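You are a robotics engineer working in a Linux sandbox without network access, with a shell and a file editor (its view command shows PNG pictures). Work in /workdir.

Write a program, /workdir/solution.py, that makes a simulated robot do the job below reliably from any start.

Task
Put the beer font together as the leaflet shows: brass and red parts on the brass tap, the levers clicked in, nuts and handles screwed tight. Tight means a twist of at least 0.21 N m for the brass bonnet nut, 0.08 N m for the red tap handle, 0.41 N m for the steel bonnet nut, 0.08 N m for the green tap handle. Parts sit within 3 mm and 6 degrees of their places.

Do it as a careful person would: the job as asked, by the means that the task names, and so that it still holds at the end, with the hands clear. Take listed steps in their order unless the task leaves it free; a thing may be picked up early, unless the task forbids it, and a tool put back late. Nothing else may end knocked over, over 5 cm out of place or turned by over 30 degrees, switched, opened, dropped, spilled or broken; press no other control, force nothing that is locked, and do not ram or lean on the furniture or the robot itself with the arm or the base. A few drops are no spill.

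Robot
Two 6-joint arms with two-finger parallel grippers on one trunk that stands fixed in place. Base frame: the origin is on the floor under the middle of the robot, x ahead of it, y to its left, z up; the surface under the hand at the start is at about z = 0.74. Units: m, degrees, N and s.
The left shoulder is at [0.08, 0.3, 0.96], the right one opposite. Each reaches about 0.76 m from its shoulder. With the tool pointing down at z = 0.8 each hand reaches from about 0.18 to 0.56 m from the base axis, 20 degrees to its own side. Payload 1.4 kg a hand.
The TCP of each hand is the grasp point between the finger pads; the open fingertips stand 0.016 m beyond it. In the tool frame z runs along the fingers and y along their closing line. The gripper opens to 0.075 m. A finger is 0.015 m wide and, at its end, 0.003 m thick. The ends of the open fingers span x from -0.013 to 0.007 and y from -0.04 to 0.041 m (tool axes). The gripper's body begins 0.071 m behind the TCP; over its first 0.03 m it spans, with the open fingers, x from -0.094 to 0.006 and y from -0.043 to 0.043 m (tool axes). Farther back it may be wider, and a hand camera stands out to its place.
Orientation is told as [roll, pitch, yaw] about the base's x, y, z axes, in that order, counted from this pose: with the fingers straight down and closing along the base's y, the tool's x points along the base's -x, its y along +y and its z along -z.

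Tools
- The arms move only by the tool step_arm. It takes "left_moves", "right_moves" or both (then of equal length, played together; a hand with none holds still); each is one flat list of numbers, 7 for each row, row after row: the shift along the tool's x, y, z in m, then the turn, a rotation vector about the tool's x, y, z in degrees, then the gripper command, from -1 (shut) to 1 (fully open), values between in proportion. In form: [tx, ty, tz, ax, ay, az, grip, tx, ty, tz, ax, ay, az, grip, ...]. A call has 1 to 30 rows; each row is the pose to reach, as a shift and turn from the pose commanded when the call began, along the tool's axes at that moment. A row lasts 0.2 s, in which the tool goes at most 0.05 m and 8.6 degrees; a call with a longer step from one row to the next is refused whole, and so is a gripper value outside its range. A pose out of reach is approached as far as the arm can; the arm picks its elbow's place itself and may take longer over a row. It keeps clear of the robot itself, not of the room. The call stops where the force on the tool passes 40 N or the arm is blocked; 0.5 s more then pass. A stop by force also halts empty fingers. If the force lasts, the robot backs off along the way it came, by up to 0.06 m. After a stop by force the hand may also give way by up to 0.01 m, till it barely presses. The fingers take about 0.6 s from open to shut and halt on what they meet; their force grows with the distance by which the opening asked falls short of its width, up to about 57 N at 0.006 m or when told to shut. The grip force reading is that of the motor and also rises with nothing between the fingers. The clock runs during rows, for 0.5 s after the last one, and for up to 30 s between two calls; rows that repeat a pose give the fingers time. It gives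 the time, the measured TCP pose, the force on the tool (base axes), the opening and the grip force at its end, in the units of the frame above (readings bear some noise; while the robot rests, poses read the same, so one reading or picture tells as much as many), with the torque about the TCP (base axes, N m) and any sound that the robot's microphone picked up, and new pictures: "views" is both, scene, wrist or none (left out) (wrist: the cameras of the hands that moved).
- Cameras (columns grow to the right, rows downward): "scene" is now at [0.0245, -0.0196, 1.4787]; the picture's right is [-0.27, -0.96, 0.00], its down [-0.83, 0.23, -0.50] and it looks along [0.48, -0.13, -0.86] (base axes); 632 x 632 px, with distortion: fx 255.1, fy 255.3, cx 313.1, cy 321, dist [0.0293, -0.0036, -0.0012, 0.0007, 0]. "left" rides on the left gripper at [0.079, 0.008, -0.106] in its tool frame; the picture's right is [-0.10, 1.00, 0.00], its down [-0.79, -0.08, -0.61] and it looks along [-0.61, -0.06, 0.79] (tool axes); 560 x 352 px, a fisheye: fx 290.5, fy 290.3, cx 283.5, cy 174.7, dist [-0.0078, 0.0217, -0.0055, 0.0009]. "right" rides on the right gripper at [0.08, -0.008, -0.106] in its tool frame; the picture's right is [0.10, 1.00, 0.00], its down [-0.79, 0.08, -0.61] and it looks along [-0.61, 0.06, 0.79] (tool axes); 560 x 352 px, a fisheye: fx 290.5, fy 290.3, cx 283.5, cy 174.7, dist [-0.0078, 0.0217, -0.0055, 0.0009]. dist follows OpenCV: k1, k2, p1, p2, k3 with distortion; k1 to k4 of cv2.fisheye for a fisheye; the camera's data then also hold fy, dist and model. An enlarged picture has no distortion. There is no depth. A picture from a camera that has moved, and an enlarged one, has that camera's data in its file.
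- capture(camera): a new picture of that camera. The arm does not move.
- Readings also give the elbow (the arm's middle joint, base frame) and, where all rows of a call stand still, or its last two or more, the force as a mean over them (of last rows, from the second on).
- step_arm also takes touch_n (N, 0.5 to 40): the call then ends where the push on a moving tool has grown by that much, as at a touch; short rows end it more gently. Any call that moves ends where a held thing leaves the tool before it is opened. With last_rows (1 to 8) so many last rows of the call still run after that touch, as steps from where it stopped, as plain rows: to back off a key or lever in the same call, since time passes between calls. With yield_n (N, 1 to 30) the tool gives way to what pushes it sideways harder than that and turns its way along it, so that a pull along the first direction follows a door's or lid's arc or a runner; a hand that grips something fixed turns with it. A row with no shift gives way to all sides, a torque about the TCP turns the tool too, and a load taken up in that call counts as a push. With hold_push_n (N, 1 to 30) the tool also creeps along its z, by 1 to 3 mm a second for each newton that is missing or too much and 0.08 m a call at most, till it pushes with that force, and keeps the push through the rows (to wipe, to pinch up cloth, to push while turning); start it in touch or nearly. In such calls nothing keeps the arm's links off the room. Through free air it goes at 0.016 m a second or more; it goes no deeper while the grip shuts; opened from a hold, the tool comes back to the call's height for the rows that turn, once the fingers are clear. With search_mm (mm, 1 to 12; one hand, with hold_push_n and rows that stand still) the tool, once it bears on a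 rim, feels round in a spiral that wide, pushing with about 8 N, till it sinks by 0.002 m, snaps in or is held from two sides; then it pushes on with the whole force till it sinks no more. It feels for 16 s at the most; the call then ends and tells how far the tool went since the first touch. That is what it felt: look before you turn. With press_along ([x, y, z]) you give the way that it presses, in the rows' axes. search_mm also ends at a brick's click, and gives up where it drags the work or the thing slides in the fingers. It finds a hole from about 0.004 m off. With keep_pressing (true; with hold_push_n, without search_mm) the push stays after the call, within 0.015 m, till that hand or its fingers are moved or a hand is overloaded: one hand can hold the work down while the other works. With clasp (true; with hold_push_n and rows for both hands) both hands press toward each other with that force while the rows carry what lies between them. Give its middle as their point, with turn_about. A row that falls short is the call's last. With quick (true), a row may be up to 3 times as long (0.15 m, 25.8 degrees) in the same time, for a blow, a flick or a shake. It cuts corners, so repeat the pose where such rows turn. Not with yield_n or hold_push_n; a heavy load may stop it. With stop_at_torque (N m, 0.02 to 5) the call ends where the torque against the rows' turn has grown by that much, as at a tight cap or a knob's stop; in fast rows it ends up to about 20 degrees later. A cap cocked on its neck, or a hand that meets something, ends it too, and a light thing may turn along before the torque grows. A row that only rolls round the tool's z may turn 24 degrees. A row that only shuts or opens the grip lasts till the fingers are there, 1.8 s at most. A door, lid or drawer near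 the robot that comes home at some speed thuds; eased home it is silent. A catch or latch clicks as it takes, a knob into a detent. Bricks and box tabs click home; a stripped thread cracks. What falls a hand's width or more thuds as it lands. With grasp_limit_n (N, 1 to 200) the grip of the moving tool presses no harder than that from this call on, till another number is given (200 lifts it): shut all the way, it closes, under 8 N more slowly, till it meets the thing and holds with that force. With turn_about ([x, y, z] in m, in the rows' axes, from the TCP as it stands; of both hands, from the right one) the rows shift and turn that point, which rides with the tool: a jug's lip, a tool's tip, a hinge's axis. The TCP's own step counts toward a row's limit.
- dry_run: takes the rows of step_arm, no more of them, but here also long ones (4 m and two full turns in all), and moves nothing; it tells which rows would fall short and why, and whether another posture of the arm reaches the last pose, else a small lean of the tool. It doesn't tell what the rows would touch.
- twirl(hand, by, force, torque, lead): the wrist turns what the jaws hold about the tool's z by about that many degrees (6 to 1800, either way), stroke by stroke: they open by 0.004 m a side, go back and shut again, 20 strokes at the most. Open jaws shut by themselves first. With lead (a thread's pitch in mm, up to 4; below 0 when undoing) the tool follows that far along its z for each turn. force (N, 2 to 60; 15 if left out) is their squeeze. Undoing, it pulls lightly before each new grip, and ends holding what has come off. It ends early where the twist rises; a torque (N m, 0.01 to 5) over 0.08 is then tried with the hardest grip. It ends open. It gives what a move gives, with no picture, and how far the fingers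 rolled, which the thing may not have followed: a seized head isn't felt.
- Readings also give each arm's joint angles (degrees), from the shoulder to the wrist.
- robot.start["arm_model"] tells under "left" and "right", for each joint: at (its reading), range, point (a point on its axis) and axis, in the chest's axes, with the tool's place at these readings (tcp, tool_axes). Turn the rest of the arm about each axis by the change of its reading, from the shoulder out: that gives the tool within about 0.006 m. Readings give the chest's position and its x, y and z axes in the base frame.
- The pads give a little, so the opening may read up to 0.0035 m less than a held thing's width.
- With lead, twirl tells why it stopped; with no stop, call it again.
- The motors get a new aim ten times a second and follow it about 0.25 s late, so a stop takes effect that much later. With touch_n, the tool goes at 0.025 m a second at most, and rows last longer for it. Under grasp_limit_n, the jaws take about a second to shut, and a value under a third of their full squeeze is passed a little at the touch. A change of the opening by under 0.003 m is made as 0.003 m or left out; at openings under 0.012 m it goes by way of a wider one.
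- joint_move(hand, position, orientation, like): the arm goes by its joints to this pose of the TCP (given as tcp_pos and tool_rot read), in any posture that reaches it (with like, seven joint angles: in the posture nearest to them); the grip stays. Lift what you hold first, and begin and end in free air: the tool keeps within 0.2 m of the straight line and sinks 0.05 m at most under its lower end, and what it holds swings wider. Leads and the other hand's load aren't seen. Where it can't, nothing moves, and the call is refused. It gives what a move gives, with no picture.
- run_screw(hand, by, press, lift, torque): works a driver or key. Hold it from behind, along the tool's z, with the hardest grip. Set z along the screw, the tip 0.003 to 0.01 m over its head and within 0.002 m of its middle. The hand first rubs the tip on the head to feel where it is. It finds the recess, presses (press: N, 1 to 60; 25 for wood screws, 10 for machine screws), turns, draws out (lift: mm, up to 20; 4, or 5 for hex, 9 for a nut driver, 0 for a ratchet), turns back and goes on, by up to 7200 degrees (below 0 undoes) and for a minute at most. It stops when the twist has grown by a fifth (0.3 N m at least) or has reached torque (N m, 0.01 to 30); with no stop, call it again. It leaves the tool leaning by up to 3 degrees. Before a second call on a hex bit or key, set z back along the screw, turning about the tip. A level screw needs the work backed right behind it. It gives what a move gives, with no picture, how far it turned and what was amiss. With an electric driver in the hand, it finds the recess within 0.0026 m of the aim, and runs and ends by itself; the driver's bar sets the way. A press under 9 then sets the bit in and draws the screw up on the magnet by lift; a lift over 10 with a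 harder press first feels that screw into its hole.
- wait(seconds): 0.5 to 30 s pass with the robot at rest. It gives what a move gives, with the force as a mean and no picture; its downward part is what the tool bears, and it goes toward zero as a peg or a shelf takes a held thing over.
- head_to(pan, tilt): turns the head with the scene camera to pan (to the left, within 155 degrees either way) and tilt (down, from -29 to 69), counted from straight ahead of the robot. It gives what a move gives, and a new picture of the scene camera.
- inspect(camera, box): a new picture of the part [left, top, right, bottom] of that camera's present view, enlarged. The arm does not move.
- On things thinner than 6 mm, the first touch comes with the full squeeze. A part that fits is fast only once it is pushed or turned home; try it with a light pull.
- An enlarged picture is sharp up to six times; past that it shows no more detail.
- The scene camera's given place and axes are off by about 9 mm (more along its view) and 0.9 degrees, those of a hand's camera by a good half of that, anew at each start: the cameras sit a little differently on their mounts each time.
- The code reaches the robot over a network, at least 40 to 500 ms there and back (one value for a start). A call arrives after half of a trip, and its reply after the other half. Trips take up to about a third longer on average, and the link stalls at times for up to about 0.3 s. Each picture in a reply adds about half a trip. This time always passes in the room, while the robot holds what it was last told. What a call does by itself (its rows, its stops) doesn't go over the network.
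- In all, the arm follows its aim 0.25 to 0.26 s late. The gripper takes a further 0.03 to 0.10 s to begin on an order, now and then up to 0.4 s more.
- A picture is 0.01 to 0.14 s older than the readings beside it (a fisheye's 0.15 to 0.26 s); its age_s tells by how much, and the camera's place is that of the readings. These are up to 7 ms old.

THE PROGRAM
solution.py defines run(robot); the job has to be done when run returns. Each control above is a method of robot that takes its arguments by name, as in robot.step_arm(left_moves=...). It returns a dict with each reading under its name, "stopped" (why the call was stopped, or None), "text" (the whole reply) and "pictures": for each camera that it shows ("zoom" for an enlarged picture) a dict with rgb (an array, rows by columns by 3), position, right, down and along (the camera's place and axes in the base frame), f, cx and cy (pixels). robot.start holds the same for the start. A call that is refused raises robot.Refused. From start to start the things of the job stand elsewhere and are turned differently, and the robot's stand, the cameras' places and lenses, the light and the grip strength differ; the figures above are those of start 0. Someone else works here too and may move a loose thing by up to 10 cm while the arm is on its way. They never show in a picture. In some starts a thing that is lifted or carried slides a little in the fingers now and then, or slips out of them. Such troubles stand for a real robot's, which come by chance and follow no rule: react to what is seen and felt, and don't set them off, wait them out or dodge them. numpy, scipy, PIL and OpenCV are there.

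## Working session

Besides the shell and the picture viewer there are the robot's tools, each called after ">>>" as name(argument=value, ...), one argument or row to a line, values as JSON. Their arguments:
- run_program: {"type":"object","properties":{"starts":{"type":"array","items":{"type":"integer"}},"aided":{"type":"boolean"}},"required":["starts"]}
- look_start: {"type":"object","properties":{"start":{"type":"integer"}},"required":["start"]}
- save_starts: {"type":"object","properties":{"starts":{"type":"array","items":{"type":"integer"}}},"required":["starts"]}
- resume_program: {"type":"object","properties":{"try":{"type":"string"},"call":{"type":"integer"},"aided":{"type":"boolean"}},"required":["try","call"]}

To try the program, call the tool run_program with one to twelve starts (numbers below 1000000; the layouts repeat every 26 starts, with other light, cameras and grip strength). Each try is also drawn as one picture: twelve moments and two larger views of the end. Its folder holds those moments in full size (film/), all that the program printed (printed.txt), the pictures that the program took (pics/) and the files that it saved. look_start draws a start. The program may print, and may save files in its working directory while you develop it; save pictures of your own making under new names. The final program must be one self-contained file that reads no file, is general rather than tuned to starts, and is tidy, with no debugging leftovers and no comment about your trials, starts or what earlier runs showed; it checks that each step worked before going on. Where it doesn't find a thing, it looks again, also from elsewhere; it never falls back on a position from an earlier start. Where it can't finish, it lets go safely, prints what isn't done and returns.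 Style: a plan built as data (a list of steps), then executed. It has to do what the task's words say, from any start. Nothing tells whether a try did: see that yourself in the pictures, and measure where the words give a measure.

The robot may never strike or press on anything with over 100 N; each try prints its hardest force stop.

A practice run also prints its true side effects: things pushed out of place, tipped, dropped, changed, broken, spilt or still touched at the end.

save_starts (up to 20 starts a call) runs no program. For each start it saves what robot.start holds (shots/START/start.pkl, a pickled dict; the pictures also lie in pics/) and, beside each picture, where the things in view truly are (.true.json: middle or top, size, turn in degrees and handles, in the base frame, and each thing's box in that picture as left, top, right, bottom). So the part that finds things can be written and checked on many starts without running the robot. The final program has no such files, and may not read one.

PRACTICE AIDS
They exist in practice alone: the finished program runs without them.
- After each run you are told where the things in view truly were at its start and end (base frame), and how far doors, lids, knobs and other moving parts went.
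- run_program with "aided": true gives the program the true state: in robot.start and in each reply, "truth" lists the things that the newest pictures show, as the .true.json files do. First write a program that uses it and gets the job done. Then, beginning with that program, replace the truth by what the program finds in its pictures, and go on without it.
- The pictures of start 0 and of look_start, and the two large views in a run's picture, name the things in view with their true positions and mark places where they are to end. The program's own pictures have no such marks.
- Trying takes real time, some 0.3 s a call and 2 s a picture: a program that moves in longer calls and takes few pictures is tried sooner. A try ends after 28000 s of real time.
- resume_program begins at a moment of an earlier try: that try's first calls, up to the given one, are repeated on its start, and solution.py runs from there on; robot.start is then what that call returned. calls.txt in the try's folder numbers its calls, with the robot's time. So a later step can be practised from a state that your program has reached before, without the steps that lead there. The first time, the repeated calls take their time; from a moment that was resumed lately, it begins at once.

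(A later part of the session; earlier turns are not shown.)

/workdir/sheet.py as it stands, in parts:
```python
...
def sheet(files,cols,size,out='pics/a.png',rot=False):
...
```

View /workdir/runs/065_start137/film.png

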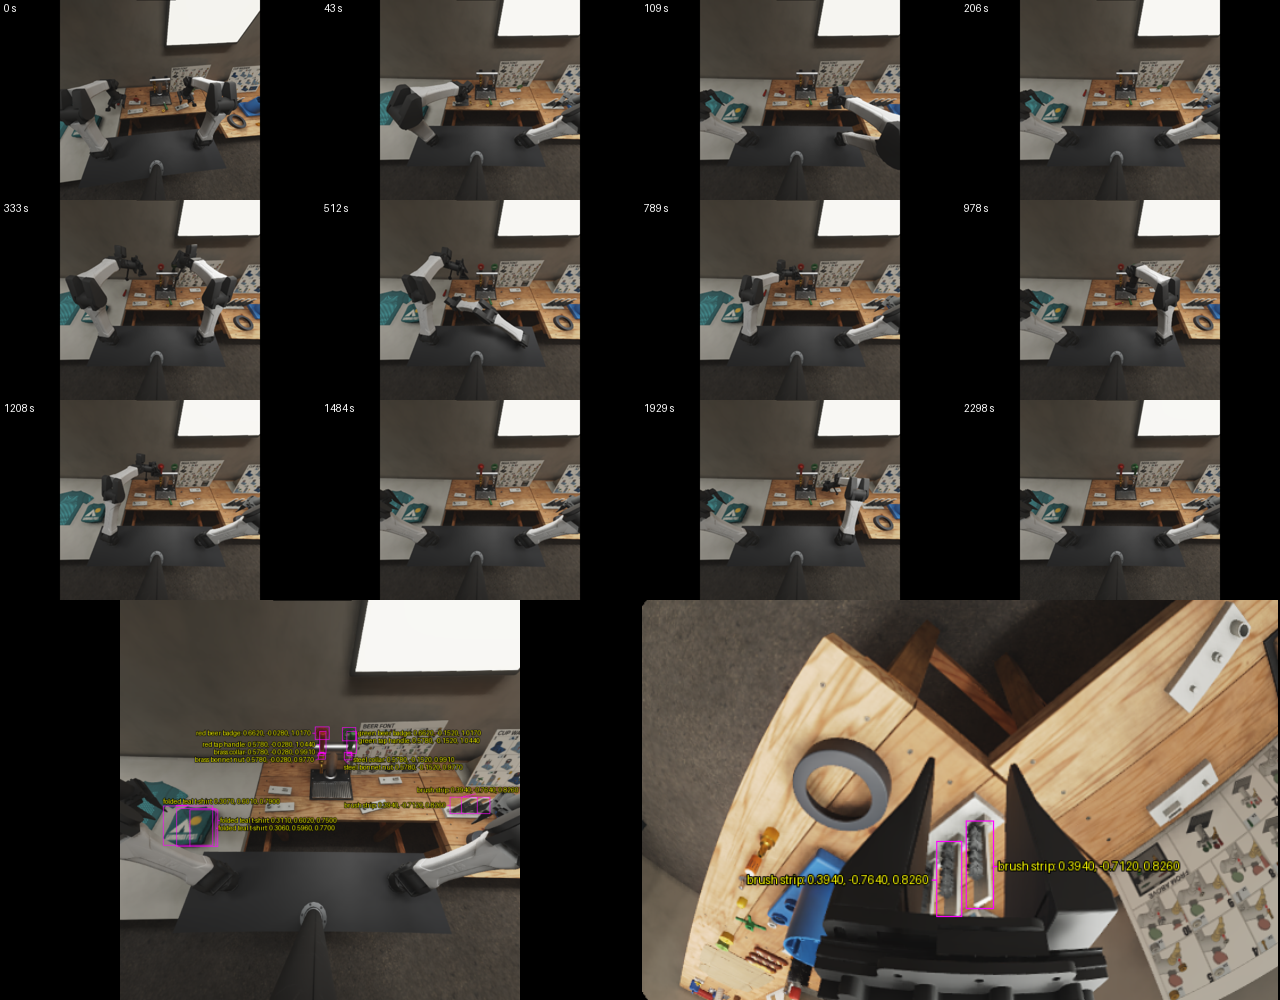

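```bash
cd /workdir; ls runs/065_start137; ls runs/065_start137/film; cat turns.py | head -40
```

```text
calls.txt
film
film.png
pics
printed.txt
solution.py
00_0s.png
01_43s.png
02_109s.png
03_206s.png
04_333s.png
05_512s.png
06_789s.png
07_978s.png
08_1208s.png
09_1484s.png
10_1929s.png
11_2298s.png
import sys,re
for run in sys.argv[1:]:
    step=None;Y={};out=[];tw={}
    for l in open(f'runs/{run}/notes.txt'):
        m=re.search(r'STEP \d+ (\w+) the (.*) clock',l)
        if m: step=m.groups()
        m=re.search(r'on tap (\S+) .*true \[(.*)\] yaw (\S+) tilt (\S+)',l)
        if m: Y[step]=(float(m[3]),m[4],m[1],m[2])
        m=re.search(r'  tighten (\S+)',l)
        if m: tw.setdefault(step,[]).append(m[1])
    for (a,p),v in Y.items():
        if a=='screw': out.append('%s %+.0f (%s)'%(p,(Y['fit',p][0]-v[0]+180)%360-180,'/'.join(tw[a,p])))
        elif v[1] not in '01' or 'badge' in p: out.append('%s tilt %s'%(p,v[1]))
    print(run,'; '.join(out))
```

```bash
cd /workdir && ls runs/065_start137/pics | wc -l; ls runs/065_start137/pics | tail -150 | grep png | tr '\n' ' '; cat sh.py; echo; cat sheet.py; tail -5 runs/065_start137/calls.txt | cut -c1-200
```

```text
536
706_zoom.png 709_zoom.png 710_zoom.png 713_zoom.png 714_zoom.png 717_zoom.png 718_zoom.png 722_zoom.png 723_zoom.png 726_zoom.png 727_zoom.png 730_zoom.png 731_zoom.png 735_zoom.png 736_zoom.png 740_zoom.png 741_zoom.png 747_zoom.png 759_zoom.png 760_zoom.png 761_zoom.png 762_zoom.png 763_zoom.png 764_zoom.png 765_zoom.png 766_zoom.png 767_zoom.png 768_zoom.png 773_zoom.png 775_zoom.png 776_zoom.png 777_zoom.png 778_zoom.png 779_zoom.png 780_zoom.png 781_zoom.png 782_zoom.png 783_zoom.png 784_zoom.png 790_zoom.png 797_zoom.png 800_zoom.png 810_zoom.png 811_zoom.png 814_zoom.png 815_zoom.png 819_zoom.png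 820_zoom.png 823_zoom.png 824_zoom.png 827_zoom.png 828_zoom.png 832_zoom.png 833_zoom.png 840_zoom.png 843_zoom.png 947_zoom.png 948_zoom.png 953_zoom.png 964_zoom.png 965_zoom.png 968_zoom.png 969_zoom.png 972_zoom.png 973_zoom.png 976_zoom.png 977_zoom.png 980_zoom.png 981_zoom.png 984_zoom.png 985_zoom.png 988_zoom.png 989_zoom.png 993_zoom.png 994_zoom.png import pickle,sys,cv2,numpy as np
run=sys.argv[1];lo,hi=(int(sys.argv[2]),int(sys.argv[3])) if len(sys.argv)>2 else (0,10**9);size=int(sys.argv[4]) if len(sys.argv)>4 else 250
ims=[cv2.resize(cv2.imdecode(j,1),(size,size),interpolation=cv2.INTER_AREA) for n,j in pickle.load(open(f'runs/{run}/shots.pkl','rb')) if lo<=n<=hi][:24]
c=min(len(ims),1500//size);W=np.zeros((size*-(-len(ims)//c),size*c,3),np.uint8)
for k,i in enumerate(ims): W[k//c*size:k//c*size+size,k%c*size:k%c*size+size]=i
cv2.imwrite('pics/a.png',W)

import sys,glob
from PIL import Image,ImageDraw
def sheet(files,cols,size,out='pics/a.png',rot=False):
    ims=[Image.open(f).convert('RGB') if isinstance(f,str) else Image.fromarray(f) for f in files]
    h=max(int(size*i.size[1]/i.size[0]) for i in ims)
    W=Image.new('RGB',(cols*size,h*((len(ims)+cols-1)//cols)))
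    for k,im in enumerate(ims):
        if rot: im=im.rotate(180)
        im=im.resize((size,int(size*im.size[1]/im.size[0])),Image.LANCZOS)
        ImageDraw.Draw(im).text((3,3),files[k].split('/')[-1] if isinstance(files[k],str) else str(k),fill=(0,255,255))
        W.paste(im,((k%cols)*size,(k//cols)*h))
    W.save(out)
if __name__=='__main__':
    run,cols,size,rot=sys.argv[1:5]
    sheet([glob.glob(f'runs/{run}/pics/{int(i):03d}_*.png')[0] for i in sys.argv[5:]],int(cols),int(size),rot=rot=='r')
1044 2284.1 s wait
1045 2284.4 s inspect
1046 2285.5 s inspect
1047 2293.2 s step_arm
1048 2298.3 s step_arm
```

```bash
cd /workdir && ls runs/065_start137/pics | grep png | sort -n | tr '\n' ' ' | sed 's/_zoom.png//g'; python3 sheet.py 065_start137 6 240 n 706 710 722 727 731 736 741 747 773 790 797 800 810 815 828 833 840 843
```

```text
000_left.png 000_right.png 000_scene.png 008_scene.png 009_scene.png 010 011 012 013 014 015 016 018 019 020 021 022 023 027_left.png 031_left.png 035_left.png 039_left.png 043_left.png 047_left.png 051_left.png 055_left.png 059_left.png 065_right.png 069_right.png 073_right.png 077_right.png 081_right.png 086_right.png 090_right.png 093_right.png 097_right.png 102_right.png 105_scene.png 106 107 108 109 110 111 112 113 114 115 116 117 118 126 138 139 142 143 146 147 151 152 155 156 159 160 164 165 169 170 176 185 186 189 190 193 194 198 199 202 203 206 207 211 212 215 216 220 221 228 248 251 263 264 267 268 271 272 281 282 287 290 302 303 307 308 311 312 315 316 319 320 324 325 331 340 341 345 346 349 350 353 354 357 358 361 362 366 367 376 379 463 464 469 480 481 484 485 488 489 492 493 497 498 503 507 528 538 539 542 543 546 547 550 551 555 556 560 561 569 572 641 642 648 659 660 663 664 667 668 671 672 675 676 679 680 689 690 696 705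 706 709 710 713 714 717 718 722 723 726 727 730 731 735 736 740 741 747 759 760 761 762 763 764 765 766 767 768 773 775 776 777 778 779 780 781 782 783 784 790 797 800 810 811 814 815 819 820 823 824 827 828 832 833 840 843 947 948 953 964 965 968 969 972 973 976 977 980 981 984 985 988 989 993 994 1001 1013 1014 1017 1018 1021 1022 1025 1026 1030 1031 1040 1043 1112 1113 
```

View /workdir/pics/a.png

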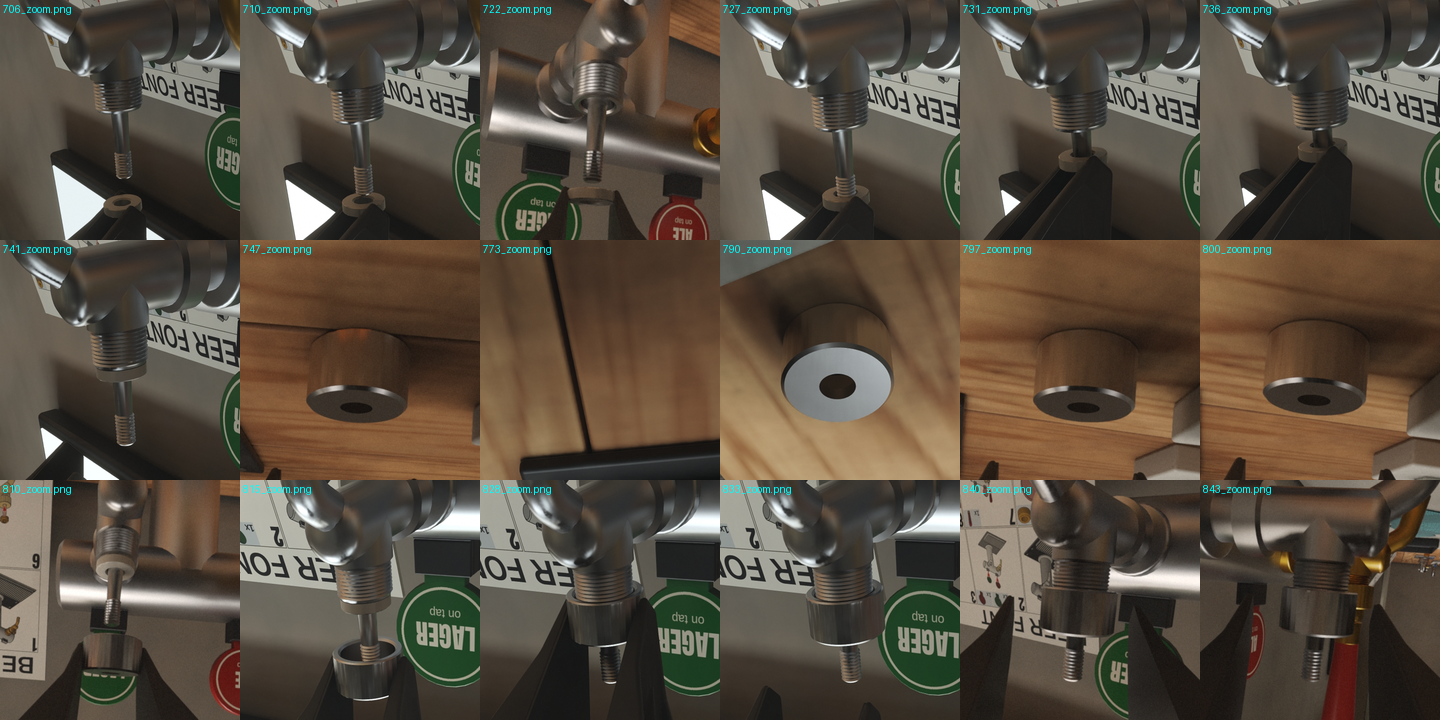

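>>> run_program(
  starts=[138,139,140,141,142,143],
)

```text
start 138: the program ran to its end; ended at 1720 s after 876 calls; force stops 0; side effects: none; picture: runs/066_start138/film.png
truly, at the start (base frame, m): white bearing ring middle [0.387, 0.17, 0.767], turned 90.0 degrees; brass collar middle [0.353, 0.021, 0.745], turned -7.0 degrees; red beer badge middle [0.468, 0.225, 0.797], turned -99.0 degrees; white bearing ring middle [0.388, -0.38, 0.767], turned 91.0 degrees; steel collar middle [0.529, -0.508, 0.745], turned -93.0 degrees; green beer badge middle [0.517, -0.438, 0.797], turned -98.0 degrees; brass tap lever middle [0.435, 0.323, 0.746], turned 26.0 degrees; brass bonnet nut middle [0.576, 0.162, 0.749], turned -115.0 degrees; red tap handle middle [0.331, 0.277, 0.752], turned 168.0 degrees; steel tap lever middle [0.417, -0.25, 0.746], turned -143.0 degrees; steel bonnet nut middle [0.355, -0.247, 0.749], turned 1.0 degrees; green tap handle middle [0.372, -0.145, 0.752], turned 105.0 degrees; steel parts holder middle [0.388, -0.385, 0.757], turned -89.0 degrees; red badge holder middle [0.472, 0.254, 0.755], turned -99.0 degrees; brass parts holder middle [0.387, 0.165, 0.757], turned -90.0 degrees; green badge holder middle [0.521, -0.408, 0.755], turned -98.0 degrees
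truly, at the end (base frame, m): white bearing ring middle [0.528, -0.028, 0.978], turned 118.0 degrees; brass collar middle [0.528, -0.028, 0.991], turned 64.0 degrees; red beer badge middle [0.612, -0.028, 1.017], turned -90.0 degrees; white bearing ring middle [0.528, -0.152, 0.978], turned -170.0 degrees; steel collar middle [0.528, -0.152, 0.991], turned -104.0 degrees; green beer badge middle [0.612, -0.152, 1.017], turned -90.0 degrees; brass tap lever middle [0.528, -0.028, 0.985], turned 87.0 degrees; brass bonnet nut middle [0.528, -0.028, 0.977], turned -95.0 degrees; red tap handle middle [0.528, -0.028, 1.044], turned -23.0 degrees; steel tap lever middle [0.528, -0.152, 0.985], turned 127.0 degrees; steel bonnet nut middle [0.528, -0.152, 0.977], turned 53.0 degrees; green tap handle middle [0.528, -0.152, 1.044], turned -96.0 degrees; folded teal t-shirt middle [0.257, 0.601, 0.79], turned -90.0 degrees; folded teal t-shirt middle [0.256, 0.596, 0.77], turned -89.0 degrees; folded teal t-shirt middle [0.261, 0.602, 0.75], turned -91.0 degrees; brush strip middle [0.344, -0.712, 0.826], turned -90.0 degrees
The brass nut stood a twist of 0.43 N m.
The red handle stood a twist of 0.34 N m.
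The steel nut stood a twist of 0.70 N m.
The green handle stood a twist of 0.39 N m.
The beer font is put together.

start 139: the program ran to its end; ended at 2154 s after 903 calls; force stops 0; side effects: none; picture: runs/066_start139/film.png
truly, at the start (base frame, m): white bearing ring middle [0.389, 0.395, 0.767], turned 83.0 degrees; brass collar middle [0.462, 0.47, 0.745], turned 14.0 degrees; red beer badge middle [0.504, 0.308, 0.797], turned -86.0 degrees; white bearing ring middle [0.376, -0.176, 0.767], turned 87.0 degrees; steel collar middle [0.28, -0.244, 0.745], turned 58.0 degrees; green beer badge middle [0.495, -0.245, 0.797], turned -71.0 degrees; brass tap lever middle [0.351, 0.079, 0.746], turned 156.0 degrees; brass bonnet nut middle [0.445, 0.233, 0.749], turned -172.0 degrees; red tap handle middle [0.386, 0.206, 0.752], turned 75.0 degrees; steel tap lever middle [0.377, -0.328, 0.746], turned 177.0 degrees; steel bonnet nut middle [0.329, -0.062, 0.749], turned 172.0 degrees; green tap handle middle [0.309, 0.05, 0.752], turned -79.0 degrees; brass parts holder middle [0.389, 0.39, 0.757], turned -97.0 degrees; red badge holder middle [0.502, 0.338, 0.755], turned -86.0 degrees; green badge holder middle [0.485, -0.217, 0.755], turned -71.0 degrees; steel parts holder middle [0.376, -0.181, 0.757], turned -93.0 degrees
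truly, at the end (base frame, m): brass collar middle [0.478, 0.122, 0.991], turned 63.0 degrees; red beer badge middle [0.562, 0.122, 1.017], turned -90.0 degrees; white bearing ring middle [0.478, -0.002, 0.978], turned 153.0 degrees; steel collar middle [0.478, -0.002, 0.991], turned 124.0 degrees; green beer badge middle [0.562, -0.002, 1.017], turned -91.0 degrees; brass tap lever middle [0.478, 0.122, 0.985], turned 164.0 degrees; brass bonnet nut middle [0.478, 0.122, 0.977], turned -91.0 degrees; red tap handle middle [0.478, 0.122, 1.044], turned 165.0 degrees; steel tap lever middle [0.478, -0.002, 0.985], turned -164.0 degrees; steel bonnet nut middle [0.478, -0.002, 0.977], turned -158.0 degrees; green tap handle middle [0.478, -0.002, 1.044], turned -174.0 degrees; brush strip middle [0.294, -0.562, 0.826], turned -90.0 degrees; brush strip middle [0.294, -0.614, 0.826], turned -90.0 degrees; brush strip middle [0.294, -0.666, 0.826], turned -90.0 degrees; brush strip middle [0.294, -0.718, 0.826], turned -90.0 degrees; brush strip holder middle [0.3, -0.64, 0.757], turned -90.0 degrees
The brass nut stood a twist of 0.46 N m.
The red handle stood a twist of 0.38 N m.
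The steel nut stood a twist of 0.86 N m.
The green handle stood a twist of 0.43 N m.
The beer font is put together.

start 140: the program ran to its end; ended at 1996 s after 1017 calls; force stops 0; side effects: none; picture: runs/066_start140/film.png
truly, at the start (base frame, m): white bearing ring middle [0.33, 0.15, 0.767], turned 102.0 degrees; brass collar middle [0.527, 0.225, 0.745], turned -102.0 degrees; red beer badge middle [0.418, 0.175, 0.797], turned -97.0 degrees; white bearing ring middle [0.343, -0.396, 0.767], turned 92.0 degrees; steel collar middle [0.27, -0.224, 0.745], turned -49.0 degrees; green beer badge middle [0.441, -0.475, 0.797], turned -75.0 degrees; brass tap lever middle [0.463, 0.014, 0.746], turned -135.0 degrees; brass bonnet nut middle [0.592, 0.045, 0.749], turned 129.0 degrees; red tap handle middle [0.354, -0.012, 0.752], turned 169.0 degrees; steel tap lever middle [0.516, -0.524, 0.746], turned -14.0 degrees; steel bonnet nut middle [0.514, -0.314, 0.749], turned 78.0 degrees; green tap handle middle [0.356, -0.286, 0.76], turned 148.0 degrees; red badge holder middle [0.422, 0.204, 0.755], turned -97.0 degrees; steel parts holder middle [0.343, -0.401, 0.757], turned -88.0 degrees; green badge holder middle [0.433, -0.446, 0.755], turned -75.0 degrees; brass parts holder middle [0.331, 0.145, 0.757], turned -78.0 degrees
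truly, at the end (base frame, m): white bearing ring middle [0.478, -0.079, 0.978], turned 110.0 degrees; brass collar middle [0.478, -0.078, 0.991], turned -53.0 degrees; red beer badge middle [0.562, -0.078, 1.017], turned -90.0 degrees; steel collar middle [0.478, -0.202, 0.991], turned 30.0 degrees; green beer badge middle [0.562, -0.202, 1.017], turned -91.0 degrees; brass tap lever middle [0.478, -0.078, 0.985], turned 112.0 degrees; brass bonnet nut middle [0.478, -0.078, 0.977], turned 99.0 degrees; red tap handle middle [0.478, -0.078, 1.044], turned -160.0 degrees; steel tap lever middle [0.478, -0.202, 0.985], turned 163.0 degrees; steel bonnet nut middle [0.478, -0.202, 0.977], turned 39.0 degrees; green tap handle middle [0.478, -0.202, 1.044], turned -142.0 degrees; folded teal t-shirt middle [0.207, 0.551, 0.79], turned -90.0 degrees; folded teal t-shirt middle [0.206, 0.546, 0.77], turned -89.0 degrees; folded teal t-shirt middle [0.211, 0.552, 0.75], turned -91.0 degrees; brush strip middle [0.294, -0.762, 0.826], turned -90.0 degrees; steel parts holder middle [0.343, -0.401, 0.757], turned -88.0 degrees
The brass nut stood a twist of 0.50 N m.
The red handle stood a twist of 0.30 N m.
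The steel nut stood a twist of 0.73 N m.
The green handle stood a twist of 0.28 N m.
The beer font is put together.

start 141: the program ran to its end; ended at 2030 s after 987 calls; force stops 0; side effects: none; picture: runs/066_start141/film.png
truly, at the start (base frame, m): white bearing ring middle [0.404, 0.231, 0.767], turned 86.0 degrees; brass collar middle [0.542, 0.295, 0.745], turned 116.0 degrees; red beer badge middle [0.581, 0.13, 0.797], turned -57.0 degrees; white bearing ring middle [0.378, -0.328, 0.767], turned 91.0 degrees; steel collar middle [0.395, -0.17, 0.745], turned 138.0 degrees; green beer badge middle [0.461, -0.368, 0.797], turned -92.0 degrees; brass tap lever middle [0.329, 0.09, 0.746], turned -137.0 degrees; brass bonnet nut middle [0.373, -0.129, 0.749], turned -44.0 degrees; red tap handle middle [0.649, 0.114, 0.752], turned -72.0 degrees; steel tap lever middle [0.345, -0.034, 0.746], turned 125.0 degrees; steel bonnet nut middle [0.452, -0.489, 0.749], turned 88.0 degrees; green tap handle middle [0.592, -0.465, 0.752], turned 0.0 degrees; steel parts holder middle [0.378, -0.333, 0.757], turned -89.0 degrees; green badge holder middle [0.462, -0.338, 0.755], turned -92.0 degrees; brass parts holder middle [0.404, 0.226, 0.757], turned -94.0 degrees; red badge holder middle [0.565, 0.156, 0.755], turned -57.0 degrees
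truly, at the end (base frame, m): white bearing ring middle [0.528, -0.028, 0.978], turned 143.0 degrees; brass collar middle [0.528, -0.028, 0.991], turned 164.0 degrees; red beer badge middle [0.612, -0.028, 1.017], turned -90.0 degrees; steel collar middle [0.528, -0.152, 0.991], turned -142.0 degrees; green beer badge middle [0.612, -0.152, 1.017], turned -91.0 degrees; brass tap lever middle [0.528, -0.028, 0.985], turned 162.0 degrees; brass bonnet nut middle [0.528, -0.028, 0.977], turned 9.0 degrees; red tap handle middle [0.528, -0.028, 1.044], turned 150.0 degrees; steel tap lever middle [0.528, -0.152, 0.985], turned 136.0 degrees; steel bonnet nut middle [0.528, -0.152, 0.977], turned 140.0 degrees; green tap handle middle [0.528, -0.152, 1.044], turned -178.0 degrees; folded teal t-shirt middle [0.257, 0.601, 0.79], turned -90.0 degrees; folded teal t-shirt middle [0.256, 0.596, 0.77], turned -89.0 degrees; folded teal t-shirt middle [0.261, 0.602, 0.75], turned -91.0 degrees; brush strip middle [0.344, -0.712, 0.826], turned -90.0 degrees; brush strip middle [0.344, -0.764, 0.826], turned -90.0 degrees
The brass nut stood a twist of 0.47 N m.
The red handle stood a twist of 0.29 N m.
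The steel nut stood a twist of 0.73 N m.
The green handle stood a twist of 0.28 N m.
The beer font is put together.

start 142: the program ran to its end; ended at 1777 s after 907 calls; force stops 0; side effects: none; picture: runs/066_start142/film.png
truly, at the start (base frame, m): white bearing ring middle [0.378, 0.284, 0.767], turned 84.0 degrees; brass collar middle [0.546, 0.341, 0.745], turned 54.0 degrees; red beer badge middle [0.585, 0.158, 0.797], turned -99.0 degrees; white bearing ring middle [0.398, -0.344, 0.767], turned 96.0 degrees; steel collar middle [0.58, -0.2, 0.745], turned -147.0 degrees; green beer badge middle [0.497, -0.344, 0.797], turned -82.0 degrees; brass tap lever middle [0.433, 0.282, 0.746], turned 53.0 degrees; brass bonnet nut middle [0.356, -0.092, 0.749], turned 90.0 degrees; red tap handle middle [0.52, 0.143, 0.752], turned 0.0 degrees; steel tap lever middle [0.571, -0.442, 0.746], turned 166.0 degrees; steel bonnet nut middle [0.569, -0.305, 0.749], turned -59.0 degrees; green tap handle middle [0.326, -0.187, 0.752], turned 150.0 degrees; brass parts holder middle [0.377, 0.279, 0.757], turned -96.0 degrees; steel parts holder middle [0.399, -0.349, 0.757], turned -84.0 degrees; green badge holder middle [0.493, -0.315, 0.755], turned -82.0 degrees; red badge holder middle [0.59, 0.188, 0.755], turned -99.0 degrees
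truly, at the end (base frame, m): white bearing ring middle [0.527, 0.022, 0.978], turned 133.0 degrees; brass collar middle [0.528, 0.022, 0.991], turned 104.0 degrees; red beer badge middle [0.612, 0.022, 1.017], turned -89.0 degrees; white bearing ring middle [0.528, -0.103, 0.978], turned -147.0 degrees; steel collar middle [0.528, -0.102, 0.991], turned -168.0 degrees; green beer badge middle [0.612, -0.102, 1.017], turned -90.0 degrees; brass tap lever middle [0.528, 0.022, 0.985], turned 104.0 degrees; brass bonnet nut middle [0.528, 0.022, 0.977], turned 163.0 degrees; red tap handle middle [0.528, 0.022, 1.044], turned 97.0 degrees; steel tap lever middle [0.528, -0.102, 0.985], turned -173.0 degrees; steel bonnet nut middle [0.528, -0.102, 0.977], turned -53.0 degrees; green tap handle middle [0.528, -0.102, 1.044], turned 168.0 degrees; brush strip middle [0.344, -0.662, 0.826], turned -90.0 degrees; folded teal t-shirt middle [0.257, 0.651, 0.79], turned -90.0 degrees; folded teal t-shirt middle [0.256, 0.646, 0.77], turned -89.0 degrees; brush strip middle [0.344, -0.714, 0.826], turned -90.0 degrees
fit the brass lever: the arm did not get there: stopped in row 1 (left hand): the held thing left the tool; the commanded pose is now the measured one
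The brass nut stood a twist of 0.45 N m.
The red handle stood a twist of 0.39 N m.
The steel nut stood a twist of 0.66 N m.
The green handle stood a twist of 0.27 N m.
The beer font is put together.

start 143: the program ran to its end; ended at 1803 s after 951 calls; force stops 0; side effects: none; picture: runs/066_start143/film.png
truly, at the start (base frame, m): white bearing ring middle [0.363, 0.243, 0.767], turned 96.0 degrees; brass collar middle [0.523, 0.213, 0.745], turned -52.0 degrees; red beer badge middle [0.438, 0.213, 0.797], turned -93.0 degrees; white bearing ring middle [0.322, -0.337, 0.767], turned 89.0 degrees; steel collar middle [0.296, -0.456, 0.745], turned -180.0 degrees; green beer badge middle [0.496, -0.381, 0.797], turned -102.0 degrees; brass tap lever middle [0.325, 0.33, 0.746], turned 135.0 degrees; brass bonnet nut middle [0.32, 0.025, 0.749], turned -153.0 degrees; red tap handle middle [0.487, 0.268, 0.762], turned 48.0 degrees; steel tap lever middle [0.455, -0.537, 0.746], turned -61.0 degrees; steel bonnet nut middle [0.338, -0.047, 0.749], turned 0.0 degrees; green tap handle middle [0.354, -0.163, 0.752], turned -137.0 degrees; brass parts holder middle [0.364, 0.238, 0.757], turned -84.0 degrees; red badge holder middle [0.439, 0.243, 0.755], turned -93.0 degrees; steel parts holder middle [0.322, -0.342, 0.757], turned -91.0 degrees; green badge holder middle [0.503, -0.351, 0.755], turned -102.0 degrees
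truly, at the end (base frame, m): white bearing ring middle [0.478, -0.028, 0.978], turned 75.0 degrees; brass collar middle [0.478, -0.028, 0.991], turned -22.0 degrees; red beer badge middle [0.564, -0.028, 1.017], turned -90.0 degrees; steel collar middle [0.478, -0.152, 0.991], turned -50.0 degrees; green beer badge middle [0.562, -0.152, 1.017], turned -90.0 degrees; brass tap lever middle [0.478, -0.028, 0.985], turned 34.0 degrees; brass bonnet nut middle [0.478, -0.028, 0.977], turned 148.0 degrees; red tap handle middle [0.478, -0.028, 1.044], turned 99.0 degrees; steel bonnet nut middle [0.478, -0.152, 0.977], turned 24.0 degrees; green tap handle middle [0.478, -0.152, 1.044], turned 167.0 degrees; folded teal t-shirt middle [0.207, 0.601, 0.79], turned -90.0 degrees; folded teal t-shirt middle [0.206, 0.596, 0.77], turned -89.0 degrees; brush strip middle [0.294, -0.712, 0.826], turned -90.0 degrees; folded teal t-shirt middle [0.211, 0.602, 0.75], turned -91.0 degrees; brush strip middle [0.294, -0.764, 0.826], turned -90.0 degrees; steel parts holder middle [0.322, -0.342, 0.757], turned -91.0 degrees
The brass nut stood a twist of 0.53 N m.
The red handle stood a twist of 0.35 N m.
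The steel nut stood a twist of 0.62 N m.
The green handle stood a twist of 0.32 N m.
The beer font is put together.
```

```bash
cd /workdir; for s in 139 140 141 143; do echo $s; ls runs/066_start$s/pics | grep png | sort -n | tr '\n' ' ' | sed 's/_zoom.png//g; s/[0-9]*_\(left\|right\|scene\).png //g'; echo; done; grep -n "badge" solution.py | head -60
```

```text
139
010 011 012 013 014 016 017 018 019 020 021 022 023 108 109 110 111 112 113 114 115 116 117 118 120 121 127 138 139 143 144 147 148 151 152 157 158 164 175 176 180 181 184 185 188 189 193 194 198 199 208 226 236 237 241 242 245 246 255 256 261 272 273 276 277 281 282 285 286 289 290 294 295 301 309 310 313 314 318 319 322 323 327 328 337 340 401 402 409 419 420 423 424 427 428 432 433 436 437 441 442 447 464 472 473 477 478 481 482 485 486 489 490 494 495 505 508 578 579 585 597 598 601 602 605 606 614 615 624 633 634 637 638 641 642 645 646 649 650 655 656 663 672 673 676 677 680 681 684 686 690 691 698 701 804 805 811 814 823 824 827 828 831 832 835 836 840 841 849 859 860 863 864 867 868 871 872 875 876 879 880 884 885 894 897 966 967 
140
010 011 012 013 014 015 016 017 018 019 020 021 022 097 098 099 100 101 102 103 104 105 106 107 108 109 117 129 130 133 134 138 139 142 143 147 148 154 166 167 170 171 174 175 179 180 183 184 188 189 195 213 226 227 230 231 234 235 244 245 252 255 265 266 269 270 273 274 277 278 282 283 287 288 294 298 307 308 312 313 316 317 320 321 324 325 329 330 335 336 345 348 408 409 415 426 427 430 431 434 435 438 439 444 445 450 453 462 463 467 468 471 472 475 476 479 480 483 484 487 488 491 492 495 496 500 501 504 505 509 510 518 522 592 593 598 622 632 633 636 637 640 641 649 650 657 669 670 673 674 677 678 681 682 686 687 694 707 708 711 712 715 716 720 721 724 725 729 730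 738 741 890 891 899 902 912 913 916 917 920 921 924 925 929 930 938 956 966 967 970 971 974 975 978 979 982 983 986 987 992 993 997 998 1007 1010 1077 1078 
141
010 011 012 013 014 015 016 017 018 019 021 022 023 103 104 105 106 107 108 109 110 111 112 113 114 115 121 125 136 137 141 142 145 146 149 150 154 155 158 159 162 163 167 168 172 173 179 190 191 194 195 199 200 203 204 207 208 212 213 216 217 221 222 228 247 250 262 263 266 267 271 272 275 276 284 285 292 303 304 307 308 311 312 316 317 320 321 324 325 328 329 332 333 336 337 342 343 350 360 361 364 365 368 369 373 374 377 378 381 382 386 387 396 399 461 462 468 479 480 483 484 487 488 491 492 495 496 499 500 504 505 509 510 515 518 536 544 545 548 549 552 553 556 557 562 563 567 568 576 579 651 652 657 667 668 671 672 675 676 679 680 684 685 694 695 703 715 716 719 720 723 724 727 728 731 732 735 736 740 741 746 749 762 763 766 767 770 771 774 775 779 780 784 785 795 798 862 863 871 881 882 885 886 889 890 893 894 898 899 905 928 931 941 942 946 947 950 951 954 955 958 959 963 964 973 976 1046 1047 
143
010 011 012 013 014 015 016 017 018 019 020 021 022 105 106 107 108 109 110 111 112 113 114 115 116 117 125 135 136 140 141 144 145 148 149 154 155 162 172 173 176 177 180 181 185 186 190 191 197 200 212 213 217 218 221 222 231 232 238 248 249 253 254 257 258 261 262 265 266 270 271 278 288 289 292 293 296 297 300 301 306 307 316 319 385 386 392 402 403 406 407 411 412 415 416 420 421 426 429 447 457 458 461 462 465 466 469 470 473 474 478 479 487 490 559 560 566 569 580 581 584 585 588 589 592 593 597 598 601 602 609 610 615 624 625 628 629 633 634 637 638 641 642 646 647 655 666 667 670 671 674 675 678 679 683 684 692 695 849 850 855 858 869 870 873 874 877 878 882 883 887 888 895 905 906 909 910 913 914 917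 918 921 922 926 927 936 939 1009 1010 
1091:    'badge': [Lathe([(0, -3), (25.8, -3), (27.3, -3), (30.8, -3), (30.8, 3), (0, 3)], at_mm(z=52, axis=(1, 0, 0))),
1125:    'badge': [Brick((-25, -65, 0), (25, 65, 15)), Brick((-6, -46, 15), (6, -14, 30)),
1128:ON_HOLDER = {'ring': at_mm(0, 5, 25), 'badge': at_mm(0, -30, 16)}
1138:TILTS = {'badge': (90,), 'lever': (94, 72, 116), 'ring': (0,), 'nut': (0, 90, 180), 'collar': (0, 90, 180),
1169:        if self.kind in ('badge', 'handle'):
1273:        return neck @ SOCKET_FROM_NECK if part.kind == 'badge' else neck
1277:        if part.kind == 'badge':
1280:                  if other.fitted and other.tap == part.tap and other.kind not in ('badge', part.kind)]
1399:        """Scored poses of a ring or a badge where it came: on a holder."""
1402:            if part.kind == 'badge':
1428:                if inside > (0.1 if part.kind == 'badge' else 0.22):
1440:        loose = [self.parts[kind, tap] for kind in ('badge', 'ring', 'handle', 'nut', 'collar', 'lever')
1505:    """Grips across a badge's disc; short gives, for a lean, how far short of its middle the grasp point stays."""
1529:    'badge': Fitting(rim_grips(61, (30, 40, 50, 58, 65, 72, 80), (0, 15, 30, 40, 48), lambda lean: 8),
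1539:    'badge': rim_grips(61, (57, 63, 70, 80, 90), (0, 20, 35, 48), lambda lean: 13 + (90 - lean) / 13),
1622:        self.spins = pose(axes=about(2, np.radians([0] if part.kind == 'badge' else range(0, 360, 10))))
1641:        frames = (frame if self.part.kind == 'badge' else along(frame[:3, 3], frame[:3, 2])) @ self.spins
1962:                for way in (3.5 * side, 3 * deep / (deep @ up), (5 if part.kind == 'badge' else 1.5) * ray)]
2430:    ('fit', 'badge', 'brass'),
2431:    ('fit', 'badge', 'steel'),
```

```bash
cd /workdir && python3 - <<'E'
from sheet import sheet
import glob
f=lambda r,i: glob.glob(f'runs/066_start{r}/pics/{i:03d}_*.png')[0]
sheet([f(139,294),f(139,295),f(139,310),f(140,686),f(140,687),f(140,708),
       f(141,740),f(141,741),f(141,763),f(143,646),f(143,647),f(143,667),
       f(143,148),f(143,149),f(143,154),f(143,155),f(143,1009),f(143,1010)],6,250)
E
sed -n 2130,2275p solution.py
```

```text
    def lower(self, height, step):
        """Take the held part straight down to a height over the tap."""
        hold = self.hold
        hold.way.hand.move(shifted(hold.way.hand.tool, UP * (height - (hold.frame - hold.way.target)[2, 3])), step)

    def thread_on(self, spotter):
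        """Lower the held part till it has entered, lining it up anew whenever it is held up."""
        hold = self.hold
        hand, fitting = hold.way.hand, FITTINGS[hold.part.kind]
        for attempt in range(5):
            self.line_up(spotter)
            self.lower(fitting.entry - 5 * MM, 2 * MM)
            seen = self.observe(spotter)
            if seen[2, 3] > fitting.entry - 2.5 * MM and np.linalg.norm(apply(seen, UP * fitting.hole)[:2]) < 2.5 * MM:
                hand.press(wiggle(2, 2 + attempt / 2))
                seen = self.observe(spotter)
            if seen[2, 3] < fitting.entry - 2.5 * MM:
                return
        raise Trouble('it does not go on')

    def slide_home(self, spotter):
        """Take a part that has entered down to where it is let go."""
        fitting = FITTINGS[self.hold.part.kind]
        for attempt in range(3):
            self.lower(fitting.release, 4 * MM)
            if attempt:
                self.hold.way.hand.press(wiggle(2, 1 + attempt))
            if self.observe(spotter)[2, 3] < fitting.release + 2 * MM:
                self.let_go()
                return
        raise Trouble('it does not go all the way on')

    def click_in(self):
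        """Push a lever that has entered home till it snaps. If nothing is heard, it has to stand a pull."""
        self.link.sounds.clear()
        self.hold.way.hand.squeeze(FIRM_GRIP)
        self.lower(FITTINGS['lever'].seat, 4 * MM)
        for force in (6, 10, 14, 18, 22):
            if 'snap' not in ' '.join(self.link.sounds):
                self.hold.way.hand.press(wiggle(force, 1.5))
        if 'snap' in ' '.join(self.link.sounds):
            self.let_go()
        else:
            self.lift_off()
        if self.hold is not None:
            raise Trouble('it does not click in')

    def let_go(self):
        """Leave the held part on the tap."""
        hold, self.hold = self.hold, None
        hand, part = hold.way.hand, hold.part
        part.frame, part.fitted = shifted(hold.way.target, UP * resting_height(part)), True
        hand.open(hold.way.grip.width + 16 * MM)
        hand.move(hand.tool @ RETREAT, 10 * MM)

    def lift_off(self):
        """Raise the held part clear of the tap if it is on it. If it doesn't come along, it is left there."""
        hold = self.hold
        hand, below = hold.way.hand, (hold.way.target - hold.frame)[:3, 3] + UP * FITTINGS[hold.part.kind].ready
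        if hold.way.to_tap and np.linalg.norm(below[:2]) < 20 * MM and below[2] > 0:
            start, aim = hand.tool, hand.arm.solve(hand.aim)
            hand.follow(line(start, shifted(start, UP * below[2]), 4 * MM), hand.lead)
            if (hand.tool - start)[2, 3] < below[2] - 18 * MM:
                hand.send([aim])
                self.let_go()

    def put_on(self):
        """Carry the held part to its tap, put it on, let go and see that it is there."""
        hold = self.hold
        hand, part, target, fitting = hold.way.hand, hold.part, hold.way.target, FITTINGS[hold.part.kind]
        ready = hold.tool_for(target, fitting.ready)
        self.make_room(hand, np.array([ready, hold.tool_for(target, fitting.release) @ RETREAT]))
        part.way = hold.way
        self.travel(hand, shifted(ready, UP * 8 * MM))
        hand.come_down(ready)
        hold.lead = hand.lead
        self.check_hold()
        spotter = self.post_spotter(hand, part, hold.frame)
        self.observe(spotter, 3)
        self.thread_on(spotter)
        if part.kind == 'lever':
            self.click_in()
        else:
            self.slide_home(spotter)
        self.confirm(part, [hand, spotter], resting_height(part))

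    def height_on_tap(self, part, eyes, lowest, highest):
        """How high a part is seen on its tap, and how well it fits the pictures there."""
        mount, views, fits = self.scene.mount(part), [], []
        self.link.pause()
        for eye in eyes:
            views.append(eye.look(*self.focus(part, shifted(mount, UP * highest))))
            views[-1].screens += [screen for hand in self.hands if hand is not eye
                                  for screen in hand.screens(hand.tool)]
            self.register(views[-1], part, shifted(mount, UP * lowest))
        for height in np.arange(lowest, highest, 2 * MM):
            ways = freedom((0.4, 0.4, 0.5), (1.5, 1.5, 0))
            fits.append(fit(views, part.shape, shifted(mount, UP * height), ways, blurs=FINE[1:],
                            cover=[(self.scene.stack(part), mount)] + self.scene.things_round(part)))
        found, score = max(fits, key=lambda item: item[1] + 0.04 * (item is fits[0]))
        return (found - mount)[2, 3], score

    def confirm(self, part, eyes, height):
        seen, score = self.height_on_tap(part, eyes, height, height + 9 * MM)
        if score < 0.15 or seen > height + 2 * MM:
            raise Trouble('it is not seen in its place')
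        part.way = None

    def look_on_tap(self, part):
        """After a mishap at the tap, see whether the part is on it. If it may not be home, take hold of it again."""
        way, fitting, rest = part.way, FITTINGS[part.kind], resting_height(part)
        hand, tool = way.hand, way.target @ way.grip.tool
        hand.open(way.grip.width + 16 * MM)
        self.travel(hand, shifted(tool, UP * fitting.entry) @ RETREAT)
        eyes = [hand, self.post_spotter(hand, part, shifted(way.target, UP * rest))]
        height, score = self.height_on_tap(part, eyes, rest, fitting.entry + 3 * MM)
        if score > 0.36 or part.fitted:
            part.frame = shifted(way.target, UP * height)
            part.fitted = height < rest + 2 * MM and (part.fitted or part.kind != 'lever')
            if not part.fitted:
                hand.move(shifted(tool, UP * height) @ RETREAT)
                hand.move(shifted(tool, UP * height), 10 * MM)
                self.grasp(part, way, part.frame)
                self.lift_off()
        part.way = None

    def fit(self, kind, tap):
        """Put a part on its tap, if need be by way of a spot on the bench where it can be gripped anew."""
        part = self.scene.parts[kind, tap]
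        if part.way is not None and self.hold is None:
            self.look_on_tap(part)
        for _ in range(12):
            if part.fitted:
                return
            if self.hold is None:
                self.fetch(part)
            elif self.hold.way.to_tap:
                self.put_on()
            else:
                self.lay_down(self.hold.way.target)
        raise Trouble('there is no good grip on it')

    # ------------------------------------------------------------------ screwing

    def embrace(self, part):
```

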